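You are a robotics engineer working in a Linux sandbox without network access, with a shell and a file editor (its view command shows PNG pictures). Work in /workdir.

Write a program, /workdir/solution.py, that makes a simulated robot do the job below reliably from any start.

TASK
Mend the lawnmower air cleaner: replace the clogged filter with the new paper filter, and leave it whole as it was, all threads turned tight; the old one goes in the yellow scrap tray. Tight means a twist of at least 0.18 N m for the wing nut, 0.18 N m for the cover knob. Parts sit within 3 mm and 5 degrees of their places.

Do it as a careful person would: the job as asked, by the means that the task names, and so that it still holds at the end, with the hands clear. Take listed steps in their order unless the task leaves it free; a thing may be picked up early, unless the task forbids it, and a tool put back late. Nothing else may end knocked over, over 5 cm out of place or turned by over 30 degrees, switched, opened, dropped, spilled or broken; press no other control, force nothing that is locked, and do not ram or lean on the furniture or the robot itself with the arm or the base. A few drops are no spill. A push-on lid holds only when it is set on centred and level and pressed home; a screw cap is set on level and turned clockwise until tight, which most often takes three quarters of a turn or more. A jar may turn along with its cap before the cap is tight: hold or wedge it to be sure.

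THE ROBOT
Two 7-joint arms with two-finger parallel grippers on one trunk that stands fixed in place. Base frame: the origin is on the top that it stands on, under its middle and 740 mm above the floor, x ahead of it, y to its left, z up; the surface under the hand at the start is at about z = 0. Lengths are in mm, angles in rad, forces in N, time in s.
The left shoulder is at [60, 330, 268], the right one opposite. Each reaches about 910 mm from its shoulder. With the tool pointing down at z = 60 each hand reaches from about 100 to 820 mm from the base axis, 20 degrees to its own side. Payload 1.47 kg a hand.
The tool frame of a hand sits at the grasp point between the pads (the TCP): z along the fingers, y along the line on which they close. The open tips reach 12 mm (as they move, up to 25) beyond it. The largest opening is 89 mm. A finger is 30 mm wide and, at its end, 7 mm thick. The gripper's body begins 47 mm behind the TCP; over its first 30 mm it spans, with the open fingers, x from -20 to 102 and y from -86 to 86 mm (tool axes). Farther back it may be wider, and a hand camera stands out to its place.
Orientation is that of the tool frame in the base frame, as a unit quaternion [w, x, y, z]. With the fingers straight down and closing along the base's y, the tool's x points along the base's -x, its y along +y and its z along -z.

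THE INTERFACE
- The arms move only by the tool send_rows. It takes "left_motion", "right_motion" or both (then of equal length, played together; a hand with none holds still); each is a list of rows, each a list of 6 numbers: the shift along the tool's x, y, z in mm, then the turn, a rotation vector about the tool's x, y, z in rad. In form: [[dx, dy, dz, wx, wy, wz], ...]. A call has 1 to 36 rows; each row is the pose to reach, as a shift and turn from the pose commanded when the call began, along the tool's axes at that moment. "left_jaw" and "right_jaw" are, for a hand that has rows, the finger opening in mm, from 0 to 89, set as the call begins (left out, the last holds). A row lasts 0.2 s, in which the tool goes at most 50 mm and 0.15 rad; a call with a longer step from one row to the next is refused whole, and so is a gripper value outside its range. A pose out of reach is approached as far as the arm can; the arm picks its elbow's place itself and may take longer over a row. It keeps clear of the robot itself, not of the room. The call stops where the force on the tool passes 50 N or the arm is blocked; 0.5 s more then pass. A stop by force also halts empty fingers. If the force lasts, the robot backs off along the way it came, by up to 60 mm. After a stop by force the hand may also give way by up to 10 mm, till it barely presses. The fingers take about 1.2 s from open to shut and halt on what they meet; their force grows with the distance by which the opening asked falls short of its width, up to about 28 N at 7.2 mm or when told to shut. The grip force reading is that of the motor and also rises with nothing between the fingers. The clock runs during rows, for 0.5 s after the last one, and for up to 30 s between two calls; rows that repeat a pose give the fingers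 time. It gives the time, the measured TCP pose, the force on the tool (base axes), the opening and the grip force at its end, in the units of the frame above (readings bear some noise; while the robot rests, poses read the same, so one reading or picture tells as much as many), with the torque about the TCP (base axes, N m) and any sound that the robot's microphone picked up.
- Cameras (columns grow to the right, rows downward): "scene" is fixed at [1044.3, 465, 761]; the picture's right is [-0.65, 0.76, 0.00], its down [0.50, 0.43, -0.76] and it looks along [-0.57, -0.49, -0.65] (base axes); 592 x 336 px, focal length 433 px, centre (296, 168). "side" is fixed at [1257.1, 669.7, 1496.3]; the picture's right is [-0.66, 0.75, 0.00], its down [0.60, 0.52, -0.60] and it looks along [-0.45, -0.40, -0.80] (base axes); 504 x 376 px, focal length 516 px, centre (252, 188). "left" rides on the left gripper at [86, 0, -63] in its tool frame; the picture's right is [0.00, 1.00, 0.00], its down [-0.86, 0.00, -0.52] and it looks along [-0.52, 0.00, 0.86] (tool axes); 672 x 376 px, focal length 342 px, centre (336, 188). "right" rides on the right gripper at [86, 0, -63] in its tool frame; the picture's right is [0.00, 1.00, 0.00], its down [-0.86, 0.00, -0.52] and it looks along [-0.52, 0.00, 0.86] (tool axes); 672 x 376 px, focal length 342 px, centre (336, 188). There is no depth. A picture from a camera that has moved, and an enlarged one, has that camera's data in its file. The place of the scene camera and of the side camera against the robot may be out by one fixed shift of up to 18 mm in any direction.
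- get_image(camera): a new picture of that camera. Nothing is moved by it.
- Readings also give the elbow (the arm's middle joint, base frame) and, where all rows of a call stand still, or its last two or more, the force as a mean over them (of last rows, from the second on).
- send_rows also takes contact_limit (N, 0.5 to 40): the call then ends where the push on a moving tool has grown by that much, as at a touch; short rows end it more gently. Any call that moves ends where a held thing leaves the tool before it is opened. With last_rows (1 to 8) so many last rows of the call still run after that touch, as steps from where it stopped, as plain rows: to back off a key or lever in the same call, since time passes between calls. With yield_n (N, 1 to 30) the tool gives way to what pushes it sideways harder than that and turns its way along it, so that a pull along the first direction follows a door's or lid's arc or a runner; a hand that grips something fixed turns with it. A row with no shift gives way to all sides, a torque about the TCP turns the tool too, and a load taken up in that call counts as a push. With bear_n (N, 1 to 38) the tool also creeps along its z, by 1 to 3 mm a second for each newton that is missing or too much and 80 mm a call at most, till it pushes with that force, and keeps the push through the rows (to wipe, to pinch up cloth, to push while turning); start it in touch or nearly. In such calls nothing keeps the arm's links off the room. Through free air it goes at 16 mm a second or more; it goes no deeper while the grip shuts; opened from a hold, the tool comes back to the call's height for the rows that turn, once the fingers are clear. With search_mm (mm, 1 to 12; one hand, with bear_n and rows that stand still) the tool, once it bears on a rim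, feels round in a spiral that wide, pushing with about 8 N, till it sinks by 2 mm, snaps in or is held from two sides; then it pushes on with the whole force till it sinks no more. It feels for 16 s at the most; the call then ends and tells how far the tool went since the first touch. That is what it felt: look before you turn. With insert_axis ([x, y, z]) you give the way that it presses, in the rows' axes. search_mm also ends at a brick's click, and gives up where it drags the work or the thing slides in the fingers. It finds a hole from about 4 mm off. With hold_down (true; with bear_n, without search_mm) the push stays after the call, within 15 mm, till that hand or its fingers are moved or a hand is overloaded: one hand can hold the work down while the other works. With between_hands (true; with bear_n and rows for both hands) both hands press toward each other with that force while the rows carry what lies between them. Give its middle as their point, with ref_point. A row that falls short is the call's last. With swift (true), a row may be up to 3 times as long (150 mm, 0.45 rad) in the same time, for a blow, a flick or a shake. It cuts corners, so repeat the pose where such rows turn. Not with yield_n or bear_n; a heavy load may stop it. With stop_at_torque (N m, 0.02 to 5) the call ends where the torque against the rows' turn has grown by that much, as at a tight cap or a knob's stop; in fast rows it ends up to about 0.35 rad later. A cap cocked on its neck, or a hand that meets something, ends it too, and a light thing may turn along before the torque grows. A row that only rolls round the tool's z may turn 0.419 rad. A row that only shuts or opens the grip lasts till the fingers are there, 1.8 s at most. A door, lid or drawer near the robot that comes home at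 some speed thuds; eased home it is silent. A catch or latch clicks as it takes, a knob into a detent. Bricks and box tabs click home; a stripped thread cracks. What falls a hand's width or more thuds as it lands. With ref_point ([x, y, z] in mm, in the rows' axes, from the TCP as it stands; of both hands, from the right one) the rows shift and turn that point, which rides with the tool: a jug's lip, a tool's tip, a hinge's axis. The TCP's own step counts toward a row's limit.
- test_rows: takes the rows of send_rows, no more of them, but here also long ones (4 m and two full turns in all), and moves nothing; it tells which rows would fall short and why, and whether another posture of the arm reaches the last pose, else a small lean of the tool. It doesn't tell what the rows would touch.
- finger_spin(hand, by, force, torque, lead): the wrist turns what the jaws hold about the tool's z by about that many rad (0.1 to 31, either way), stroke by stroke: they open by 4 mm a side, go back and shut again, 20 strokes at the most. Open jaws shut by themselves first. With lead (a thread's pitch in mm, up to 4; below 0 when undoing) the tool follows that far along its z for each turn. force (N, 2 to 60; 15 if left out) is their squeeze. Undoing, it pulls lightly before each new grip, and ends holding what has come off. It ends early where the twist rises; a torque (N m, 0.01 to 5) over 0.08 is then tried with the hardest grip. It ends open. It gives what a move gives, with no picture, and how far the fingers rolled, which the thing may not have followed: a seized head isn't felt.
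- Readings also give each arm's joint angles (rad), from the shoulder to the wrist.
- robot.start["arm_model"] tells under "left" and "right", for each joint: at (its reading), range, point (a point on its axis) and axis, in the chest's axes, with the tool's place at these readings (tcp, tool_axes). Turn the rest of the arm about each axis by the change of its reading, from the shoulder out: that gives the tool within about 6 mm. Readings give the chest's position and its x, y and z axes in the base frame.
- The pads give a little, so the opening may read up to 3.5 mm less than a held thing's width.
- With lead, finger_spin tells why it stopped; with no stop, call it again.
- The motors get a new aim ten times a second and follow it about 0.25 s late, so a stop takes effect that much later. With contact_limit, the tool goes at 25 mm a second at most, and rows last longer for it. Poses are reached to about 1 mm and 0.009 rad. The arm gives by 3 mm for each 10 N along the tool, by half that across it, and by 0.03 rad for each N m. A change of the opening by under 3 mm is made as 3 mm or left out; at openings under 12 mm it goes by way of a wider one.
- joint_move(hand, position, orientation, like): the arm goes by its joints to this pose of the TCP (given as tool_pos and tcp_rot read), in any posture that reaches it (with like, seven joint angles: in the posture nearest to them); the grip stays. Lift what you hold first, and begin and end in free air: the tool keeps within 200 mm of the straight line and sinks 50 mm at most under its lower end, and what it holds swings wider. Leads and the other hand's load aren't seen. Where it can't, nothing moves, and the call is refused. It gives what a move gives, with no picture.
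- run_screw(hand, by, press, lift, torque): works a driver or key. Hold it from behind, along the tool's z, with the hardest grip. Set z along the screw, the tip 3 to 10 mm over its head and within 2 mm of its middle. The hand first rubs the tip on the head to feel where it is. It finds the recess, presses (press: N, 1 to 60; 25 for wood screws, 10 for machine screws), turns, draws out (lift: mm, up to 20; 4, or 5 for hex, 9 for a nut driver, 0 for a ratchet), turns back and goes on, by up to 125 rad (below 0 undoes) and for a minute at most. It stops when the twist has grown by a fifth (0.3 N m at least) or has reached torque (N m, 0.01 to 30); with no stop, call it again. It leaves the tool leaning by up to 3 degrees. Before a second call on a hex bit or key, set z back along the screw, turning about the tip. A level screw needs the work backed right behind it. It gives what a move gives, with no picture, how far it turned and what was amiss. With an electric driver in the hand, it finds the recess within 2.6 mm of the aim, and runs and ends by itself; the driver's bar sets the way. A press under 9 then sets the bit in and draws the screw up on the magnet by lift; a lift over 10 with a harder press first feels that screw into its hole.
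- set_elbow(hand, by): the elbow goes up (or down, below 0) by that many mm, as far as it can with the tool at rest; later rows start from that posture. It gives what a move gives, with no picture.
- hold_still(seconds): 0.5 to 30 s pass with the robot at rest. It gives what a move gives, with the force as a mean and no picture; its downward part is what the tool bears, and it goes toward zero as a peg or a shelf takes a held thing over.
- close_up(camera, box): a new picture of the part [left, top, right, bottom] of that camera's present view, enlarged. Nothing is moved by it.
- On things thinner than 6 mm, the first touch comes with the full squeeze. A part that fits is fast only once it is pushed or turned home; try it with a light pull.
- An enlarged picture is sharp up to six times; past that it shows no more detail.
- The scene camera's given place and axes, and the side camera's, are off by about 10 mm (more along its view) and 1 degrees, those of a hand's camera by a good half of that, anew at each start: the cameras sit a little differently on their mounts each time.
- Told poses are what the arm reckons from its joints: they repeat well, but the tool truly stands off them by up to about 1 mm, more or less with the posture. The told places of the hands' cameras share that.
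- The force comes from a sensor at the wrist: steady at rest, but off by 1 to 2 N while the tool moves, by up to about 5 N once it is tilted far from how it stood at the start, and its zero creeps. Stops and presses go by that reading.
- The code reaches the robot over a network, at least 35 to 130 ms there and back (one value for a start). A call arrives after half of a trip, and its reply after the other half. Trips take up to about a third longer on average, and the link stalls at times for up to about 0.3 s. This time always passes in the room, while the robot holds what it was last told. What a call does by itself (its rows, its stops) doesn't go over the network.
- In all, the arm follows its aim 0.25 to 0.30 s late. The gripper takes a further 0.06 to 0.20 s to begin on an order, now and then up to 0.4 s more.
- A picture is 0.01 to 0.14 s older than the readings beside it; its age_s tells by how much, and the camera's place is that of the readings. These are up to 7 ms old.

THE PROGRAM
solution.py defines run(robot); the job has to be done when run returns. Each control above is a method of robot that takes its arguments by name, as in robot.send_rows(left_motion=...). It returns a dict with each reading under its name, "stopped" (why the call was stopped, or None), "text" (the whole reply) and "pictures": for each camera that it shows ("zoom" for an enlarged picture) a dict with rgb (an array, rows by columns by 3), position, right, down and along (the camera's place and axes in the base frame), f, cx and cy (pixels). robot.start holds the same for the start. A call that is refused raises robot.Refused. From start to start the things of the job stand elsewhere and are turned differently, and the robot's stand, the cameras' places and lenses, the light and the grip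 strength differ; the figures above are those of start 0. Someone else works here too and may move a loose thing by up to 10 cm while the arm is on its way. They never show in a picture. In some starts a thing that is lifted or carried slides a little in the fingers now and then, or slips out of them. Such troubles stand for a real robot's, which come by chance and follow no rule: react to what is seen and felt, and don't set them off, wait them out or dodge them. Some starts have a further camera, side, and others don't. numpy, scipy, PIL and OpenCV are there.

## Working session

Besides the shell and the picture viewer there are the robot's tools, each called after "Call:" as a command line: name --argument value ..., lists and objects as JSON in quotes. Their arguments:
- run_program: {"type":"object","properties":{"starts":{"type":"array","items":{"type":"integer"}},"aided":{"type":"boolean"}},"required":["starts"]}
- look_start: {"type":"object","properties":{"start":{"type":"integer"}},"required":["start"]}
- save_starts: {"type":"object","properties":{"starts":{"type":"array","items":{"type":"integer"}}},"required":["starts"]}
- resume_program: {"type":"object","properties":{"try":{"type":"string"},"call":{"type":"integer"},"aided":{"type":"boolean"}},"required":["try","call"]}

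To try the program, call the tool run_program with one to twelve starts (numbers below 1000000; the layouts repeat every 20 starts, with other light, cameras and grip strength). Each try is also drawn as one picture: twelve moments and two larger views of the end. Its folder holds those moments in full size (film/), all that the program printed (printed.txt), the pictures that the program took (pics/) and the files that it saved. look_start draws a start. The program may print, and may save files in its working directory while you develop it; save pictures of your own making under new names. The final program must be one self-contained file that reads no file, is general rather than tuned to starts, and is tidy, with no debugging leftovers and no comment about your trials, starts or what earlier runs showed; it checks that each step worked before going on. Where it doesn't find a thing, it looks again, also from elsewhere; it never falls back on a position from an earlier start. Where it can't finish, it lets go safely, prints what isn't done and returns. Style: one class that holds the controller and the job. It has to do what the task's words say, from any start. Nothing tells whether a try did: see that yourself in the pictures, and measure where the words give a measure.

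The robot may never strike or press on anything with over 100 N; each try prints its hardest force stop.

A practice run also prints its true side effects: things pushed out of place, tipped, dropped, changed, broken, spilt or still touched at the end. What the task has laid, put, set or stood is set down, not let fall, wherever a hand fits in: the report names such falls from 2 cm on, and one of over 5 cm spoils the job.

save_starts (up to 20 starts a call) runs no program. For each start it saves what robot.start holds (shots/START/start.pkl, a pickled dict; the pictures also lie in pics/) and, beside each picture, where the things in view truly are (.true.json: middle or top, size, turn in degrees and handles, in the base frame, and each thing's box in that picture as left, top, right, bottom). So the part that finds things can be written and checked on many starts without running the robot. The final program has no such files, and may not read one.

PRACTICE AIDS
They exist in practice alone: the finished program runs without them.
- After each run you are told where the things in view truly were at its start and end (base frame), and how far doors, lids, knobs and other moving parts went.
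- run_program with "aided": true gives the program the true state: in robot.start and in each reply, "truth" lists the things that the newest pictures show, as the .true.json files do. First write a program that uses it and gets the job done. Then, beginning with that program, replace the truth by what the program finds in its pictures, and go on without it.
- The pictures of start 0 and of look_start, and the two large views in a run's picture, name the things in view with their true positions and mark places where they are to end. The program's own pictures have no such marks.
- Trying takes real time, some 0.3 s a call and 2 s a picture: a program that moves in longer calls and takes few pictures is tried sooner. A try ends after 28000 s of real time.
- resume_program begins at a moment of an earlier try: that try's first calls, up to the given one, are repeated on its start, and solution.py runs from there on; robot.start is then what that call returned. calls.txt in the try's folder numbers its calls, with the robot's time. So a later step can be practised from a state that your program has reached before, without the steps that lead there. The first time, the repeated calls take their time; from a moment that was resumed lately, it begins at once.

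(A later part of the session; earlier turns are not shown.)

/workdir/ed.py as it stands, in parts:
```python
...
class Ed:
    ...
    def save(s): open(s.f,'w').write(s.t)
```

View /workdir/runs/079_start553/film.png

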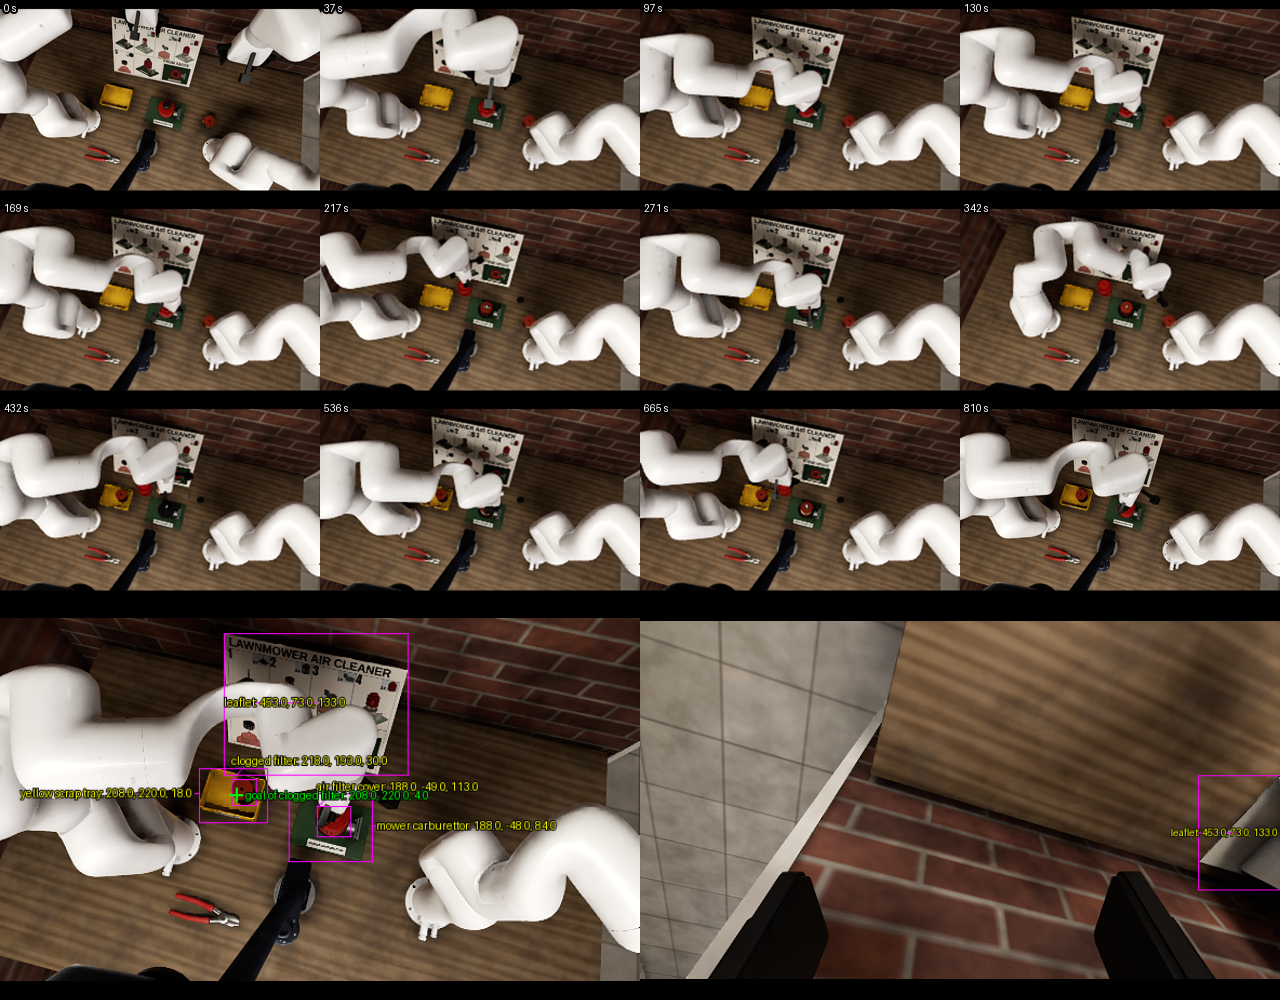

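View /workdir/runs/079_start540/film.png

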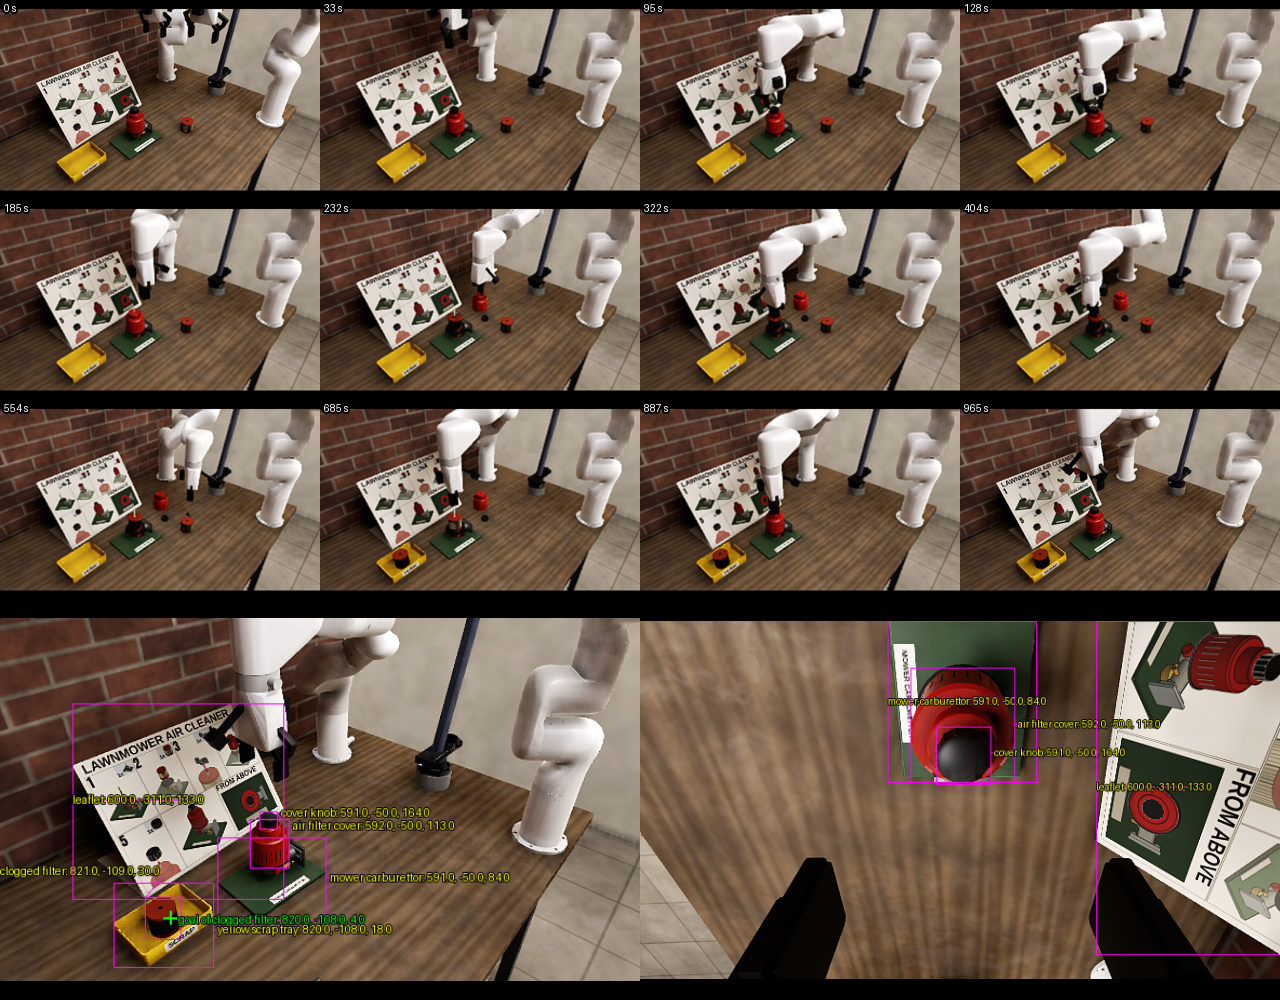

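```bash
cd /workdir && ls runs/079_start553 runs/079_start553/pics | grep -v json | head -80; cat runs/079_start553/calls.txt | sed -n 215,290p | tr '\n' ';'; cat mkres.py; cat dbg2.py | head -60
```

```text
runs/079_start553:
calls.txt
film
film.png
pics
printed.txt
solution.py

runs/079_start553/pics:
000_left.png
000_right.png
000_scene.png
000_side.png
001_scene.png
002_right.png
003_left.png
004_side.png
010_left.png
011_right.png
018_left.png
020_left.png
023_left.png
025_left.png
028_left.png
075_left.png
078_left.png
092_left.png
094_left.png
096_left.png
152_left.png
154_left.png
164_left.png
170_left.png
173_left.png
187_left.png
191_left.png
198_left.png
205_left.png
208_left.png
216_left.png
269_left.png
276_left.png
294_left.png
297_left.png
300_left.png
304_left.png
310_left.png
316_left.png
320_left.png
326_left.png
215 557.7 s send_rows;216 561.4 s send_rows;217 563.0 s send_rows;218 566.0 s send_rows;219 569.8 s send_rows;220 571.4 s send_rows;221 574.8 s send_rows;222 575.6 s send_rows;223 576.4 s send_rows;224 577.3 s send_rows;225 578.1 s send_rows;226 578.9 s send_rows;227 579.8 s send_rows;228 580.7 s send_rows;229 581.9 s send_rows;230 583.1 s send_rows;231 584.7 s test_rows;232 589.5 s send_rows;233 589.7 s get_image;234 590.7 s send_rows;235 594.6 s send_rows;236 596.5 s send_rows;237 597.6 s send_rows;238 601.4 s send_rows;239 601.5 s get_image;240 603.6 s send_rows;241 608.5 s send_rows;242 615.5 s send_rows;243 616.5 s send_rows;244 621.8 s send_rows;245 622.8 s send_rows;246 629.6 s send_rows;247 630.4 s send_rows;248 631.4 s send_rows;249 633.9 s send_rows;250 638.4 s send_rows;251 641.5 s send_rows;252 642.7 s send_rows;253 644.3 s send_rows;254 644.7 s test_rows;255 646.9 s send_rows;256 647.0 s get_image;257 647.1 s test_rows;258 652.4 s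 send_rows;259 652.5 s get_image;260 652.7 s test_rows;261 660.2 s send_rows;262 660.3 s get_image;263 665.5 s test_rows;264 670.1 s send_rows;265 670.3 s get_image;266 671.4 s send_rows;267 675.2 s send_rows;268 677.2 s send_rows;269 678.4 s send_rows;270 683.5 s send_rows;271 683.6 s get_image;272 685.8 s send_rows;273 691.1 s send_rows;274 692.4 s send_rows;275 693.6 s send_rows;276 696.3 s send_rows;277 696.4 s get_image;278 697.5 s test_rows;279 701.3 s send_rows;280 701.4 s get_image;281 702.5 s send_rows;282 706.3 s send_rows;283 707.8 s send_rows;284 708.8 s send_rows;285 713.1 s send_rows;286 713.2 s get_image;287 715.2 s send_rows;288 717.3 s send_rows;289 721.3 s send_rows;290 725.1 s send_rows;# mkres.py RUN N : dump the job's state at picture call N to res.pkl (for resume experiments)
from o_ex import *
run,n=sys.argv[1],int(sys.argv[2]); d,j=prep(run); e=[e for e in d if e['n']==n][-1]; back(j,e)
fv=[dict(v,rgb=v['rgb'].astype('u1'),maps={k:m for k,m in v['maps'].items() if k in('red','grey','black','wood')}) for v in j.first_views]
S={k:getattr(j,k) for k in ('mount','main','hand','stack','places','unsure','held','grip','aim','wall')}
S.update(first_views=fv,wood=sum(j.from_above(v,v['maps']['wood'],0,BENCH) for v in fv))
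start={k:v for k,v in j.robot.start.items() if k not in('pictures','truth')}; start.update(e['state'])
pickle.dump((start,S,e['truth']),open('res.pkl','wb')); print(e['tag'],j.unsure,{k:np.round(p,1) for k,p in j.places.items()})


import pickle, traceback, time
NAMES={'knob':'cover knob','cover':'air filter cover','nut':'wing nut','old filter':'clogged filter','new filter':'paper filter','carburettor':'mower carburettor','tray':'yellow scrap tray','leaflet':'leaflet'}
SKIP=('play','order','run','<module>','_run_module_as_main','_run_code','attempt','f','wrapped')
QUIET=False
class Spy:
    def __init__(s,robot):
        s.r=robot; s.start=robot.start; s.Refused=robot.Refused; s.truth={}; s.n=0; s.f=open('trace.txt','w'); s.job=None; s.pics=[]; s.last={}; s.t=0
        s.take(robot.start)
        for k,p in robot.start['pictures'].items(): s.keep('start '+k,p,robot.start)
    def keep(s,tag,p,state):
        q=dict(p); q['rgb']=cv2.imencode('.png',p['rgb'])[1]; j=s.job
        s.pics.append(dict(tag=tag,n=s.n,pic=q,truth=dict(s.truth),now=list(s.now),held=j and j.held,hand=j and j.hand,state={k:v for k,v in state.items() if k not in ('pictures','truth','text')},
             job=j and {k:pickle.loads(pickle.dumps(getattr(j,k))) for k in ('mount','main','hand','stack','places','unsure','held','grip','aim','wall','astray')}))
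    def take(s,r):
        s.now={}
        for t in r.get('truth') or []:
            for k,v in NAMES.items():
                if t['name']==v and ('centre' in t or k not in s.now):
                    s.now[k]=s.truth[k]=t
    def __getattr__(s,name):
        def f(**k):
            j=s.job; h=j.hand
            fr=[x.name for x in traceback.extract_stack()[:-1] if x.name not in SKIP][-4:]
            try: r=getattr(s.r,name)(**k)
            except s.Refused as e:
                print('REFUSED',name,'/'.join(fr),e,file=s.f,flush=True); raise
            s.n+=1; s.t=r.get('time',s.t); s.take(r)
            if name in ('get_image','close_up'):
                for c,p in r['pictures'].items(): s.keep('/'.join(fr),p,{**j.state,**r})
            if h+'_tool_pos' in r:
                p=np.array(r[h+'_tool_pos']); w,x,y,z=r[h+'_tcp_rot']; R=Rotation.from_quat([x,y,z,w]).as_matrix()
                inh=''
                if j.held in s.now:
                    t=s.now[j.held]; inh=f" in-hand {np.round(R.T@(np.array(t['centre'])-p),0)} tilt {t['tilt']} yaw {t['yaw']}"
                    q=R.T@(np.array(t['centre'])-p); old=s.last.get('inhand')
                    if old and old[0]==j.held and name=='send_rows' and j.held not in j.stack and abs(q-old[1]).max()>2.2 and not QUIET: print('   SLID',j.held,np.round(old[1]),np.round(q),'w',r[h+'_gripper_width'],'call',s.n,r['time'],'/'.join(fr))
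                    s.last['inhand']=(j.held,q)
                elif not j.held: s.last['inhand']=None
                print(s.n,r.get('time'),name,h[0],'/'.join(fr),p,'lean',round(float(np.arccos(np.clip(-R[2,2],-1,1))),2),'q',np.round(r[h+'_joint angles'][4:],1),'elb',np.round(r[h+'_elbow']),'F',r[h+'_wrist_force'],'Tz',r[h+'_ft_torque'][2],'w',r[h+'_gripper_width'],j.held,inh,(r['stopped'] or '')[:150],[l for l in r['text'].split('\n') if not l.startswith(('time','left_','right_','chest','left j','right j','stopped','hardest','stops so'))] or '',file=s.f,flush=True)
            else: print(s.n,name,'/'.join(fr),r.get('text','')[:200],file=s.f,flush=True)
            for k_,t in s.now.items():
                c=np.array(t.get('centre',t.get('top')))
                if k_ in s.last and k_!=j.held and np.linalg.norm((c-s.last[k_])[:2])>4 and k_!=getattr(s,'was',None): QUIET or print('   MOVED',k_,s.last[k_],'->',c,t.get('tilt'),'call',s.n,'/'.join(fr)); print('   MOVED',k_,s.last[k_],c,file=s.f)
                s.last[k_]=c
            s.was=j.held
            return r
        return f
class Watched(Job):
    def note(s,what,x):
        if isinstance(x,list):
            t=s.robot.truth.get({'calibration':'carburettor','nut on stud':'nut'}.get(what,what))
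            c=np.array(t.get('centre',t.get('top')))[:2] if t else np.zeros(2)
            x=' | '.join(f"{a:.2f} {b:.2f} d{np.round(p[:2]-c,1)} h{np.degrees(p[2]):.0f}/{t and t['yaw']} tip{p[3]:.1f} z{p[4]:.0f}" for a,b,p in x)
        print('   NOTE',what,x,file=s.robot.f,flush=True)
    def attempt(s,step,*a):
        print('STEP',step.__name__,a,file=s.robot.f,flush=True)
        def wrapped(*b):
            try: return step(*b)
```

```bash
cd /workdir && python - <<'EOF'
from PIL import Image
d='runs/079_start553/pics/'
names=['018_left','020_left','023_left','025_left','028_left','078_left','269_left','276_left','294_left','310_left','320_left','326_left']
import os
print(sorted(f for f in os.listdir(d) if f.endswith('png'))[-8:])
W=Image.new('RGB',(672*3,376*4))
for i,n in enumerate(names):
    W.paste(Image.open(d+n+'.png').convert('RGB'),(672*(i%3),376*(i//3)))
W.save('/tmp/c553.png')
EOF
```

```text
['294_left.png', '297_left.png', '300_left.png', '304_left.png', '310_left.png', '316_left.png', '320_left.png', '326_left.png']
```

View /tmp/c553.png

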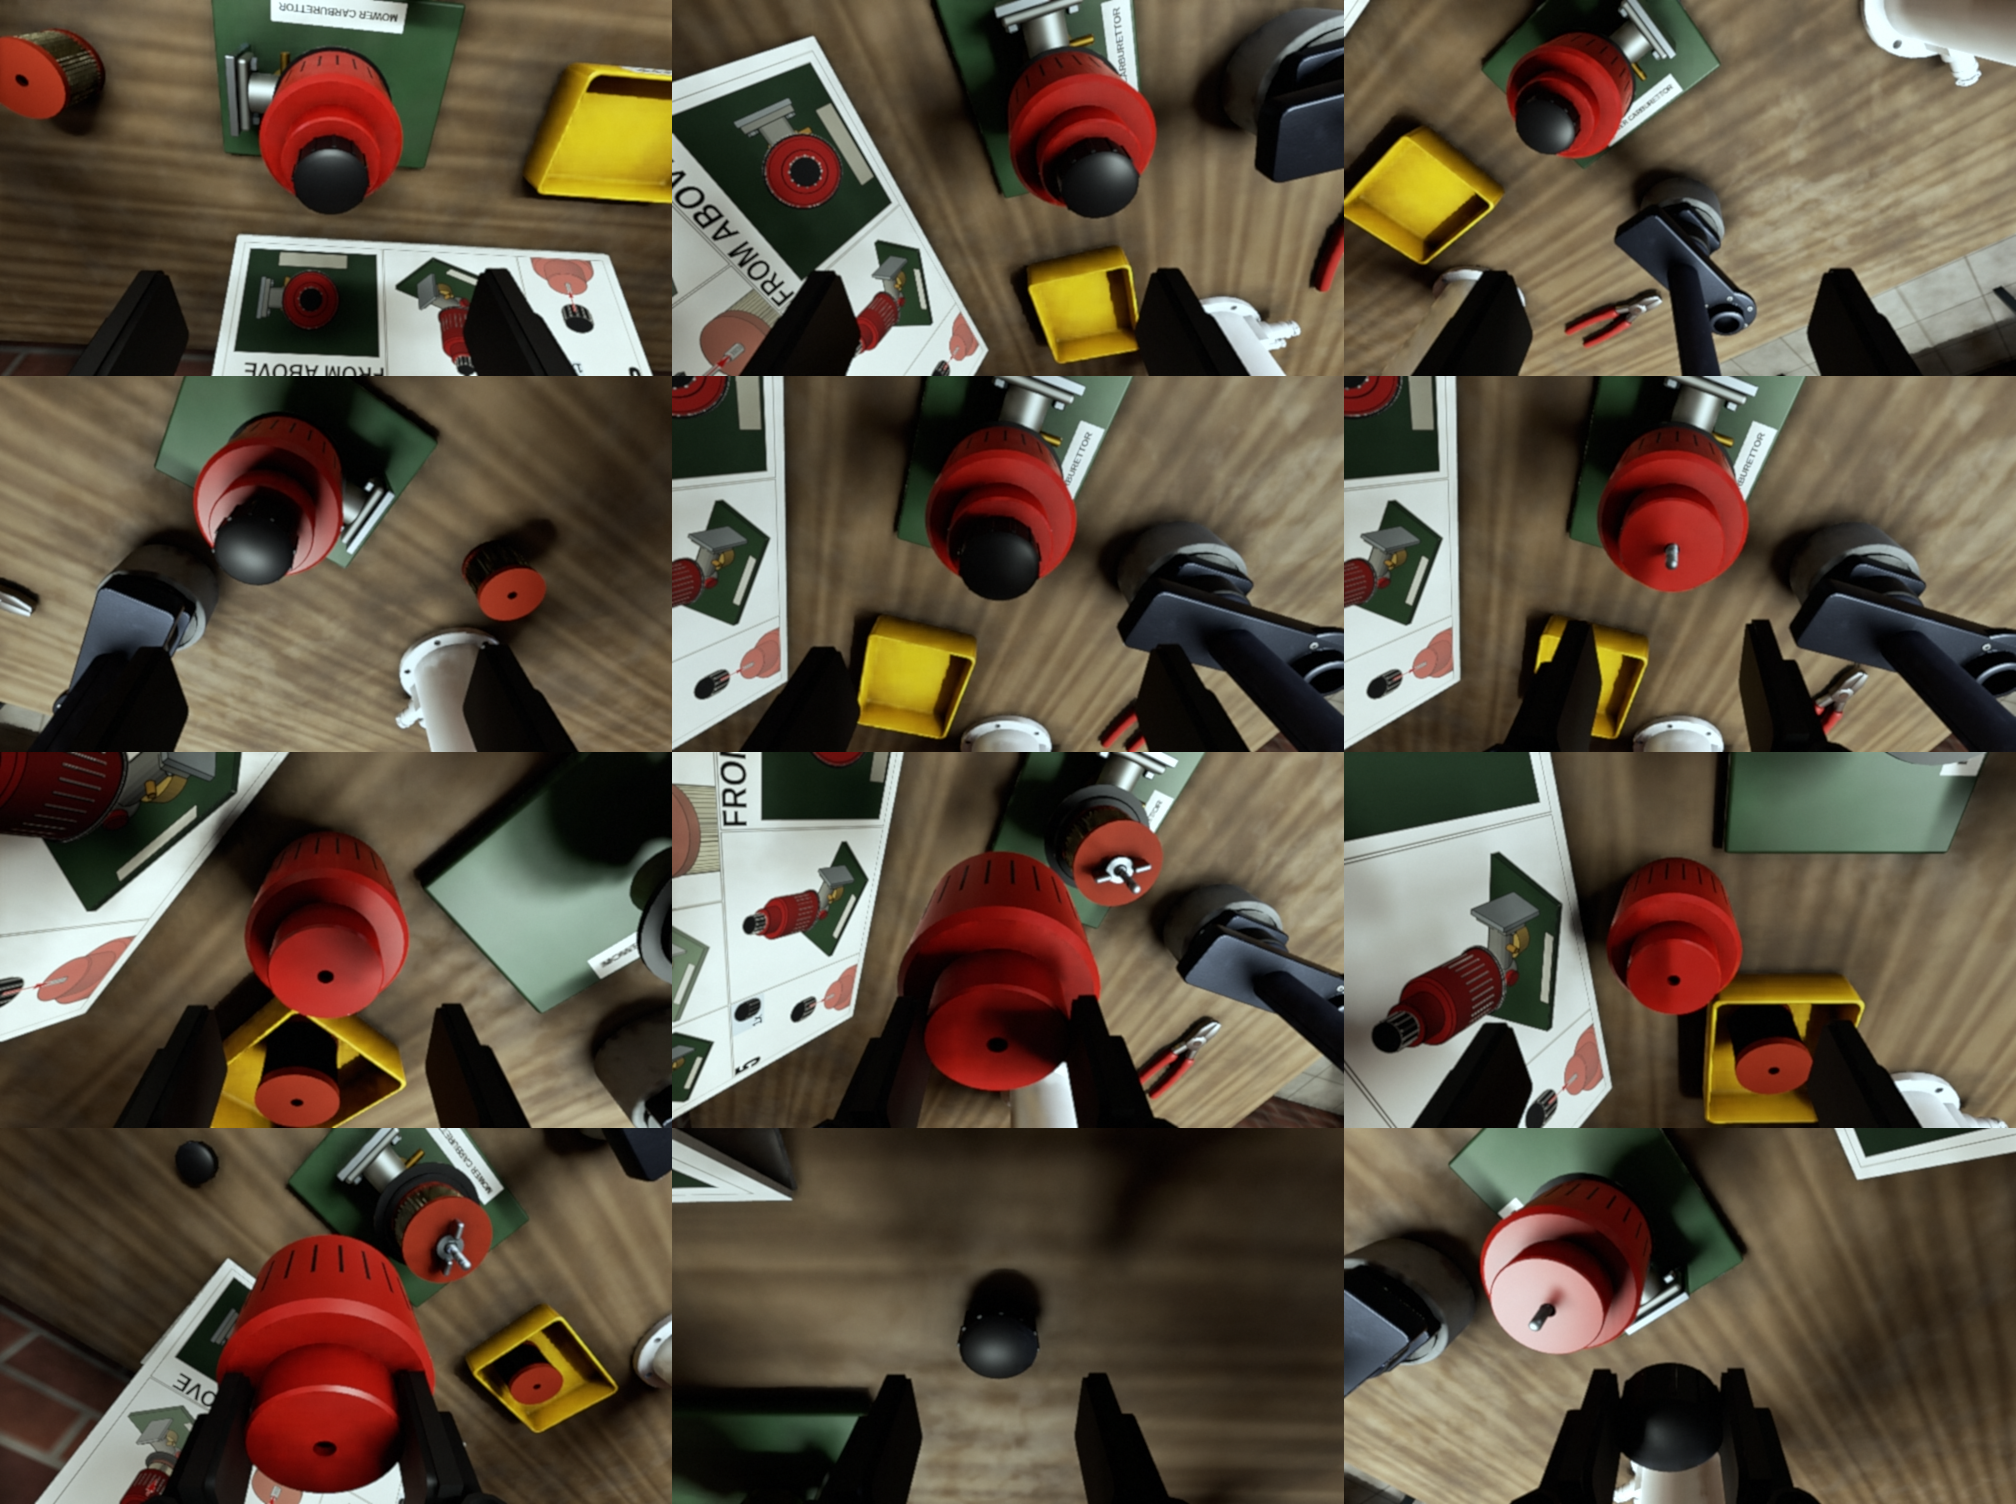

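```bash
cd /workdir && cmp solution.py runs/079_start553/solution.py && cmp solution.py runs/074_start512/solution.py && python -m py_compile solution.py && echo "final build in place"; grep -nE "open\(|pickle|truth|np\.load|imread|imwrite" solution.py; cat runs/074_start*/printed.txt runs/079_start*/printed.txt | grep Trouble | sort | uniq -c; grep -l slipped runs/074_start*/printed.txt runs/079_start*/printed.txt | wc -l; cat runs/074_start*/printed.txt runs/079_start*/printed.txt | grep -o "0\.[0-9]* N m" | sort | sed -n '1p;$p'
```

```text
final build in place
      1 Trouble: a pose was out of reach.
      1 Trouble: the carburettor could not be located.
      1 Trouble: the cover did not go down onto its seat.
      1 Trouble: the cover slipped out of the fingers.
      3 Trouble: the grip missed the nut.
      2 Trouble: the knob slipped out of the fingers.
      2 Trouble: the new filter slipped out of the fingers.
      6 Trouble: the nut slipped out of the fingers.
4
0.32 N m
0.51 N m
```

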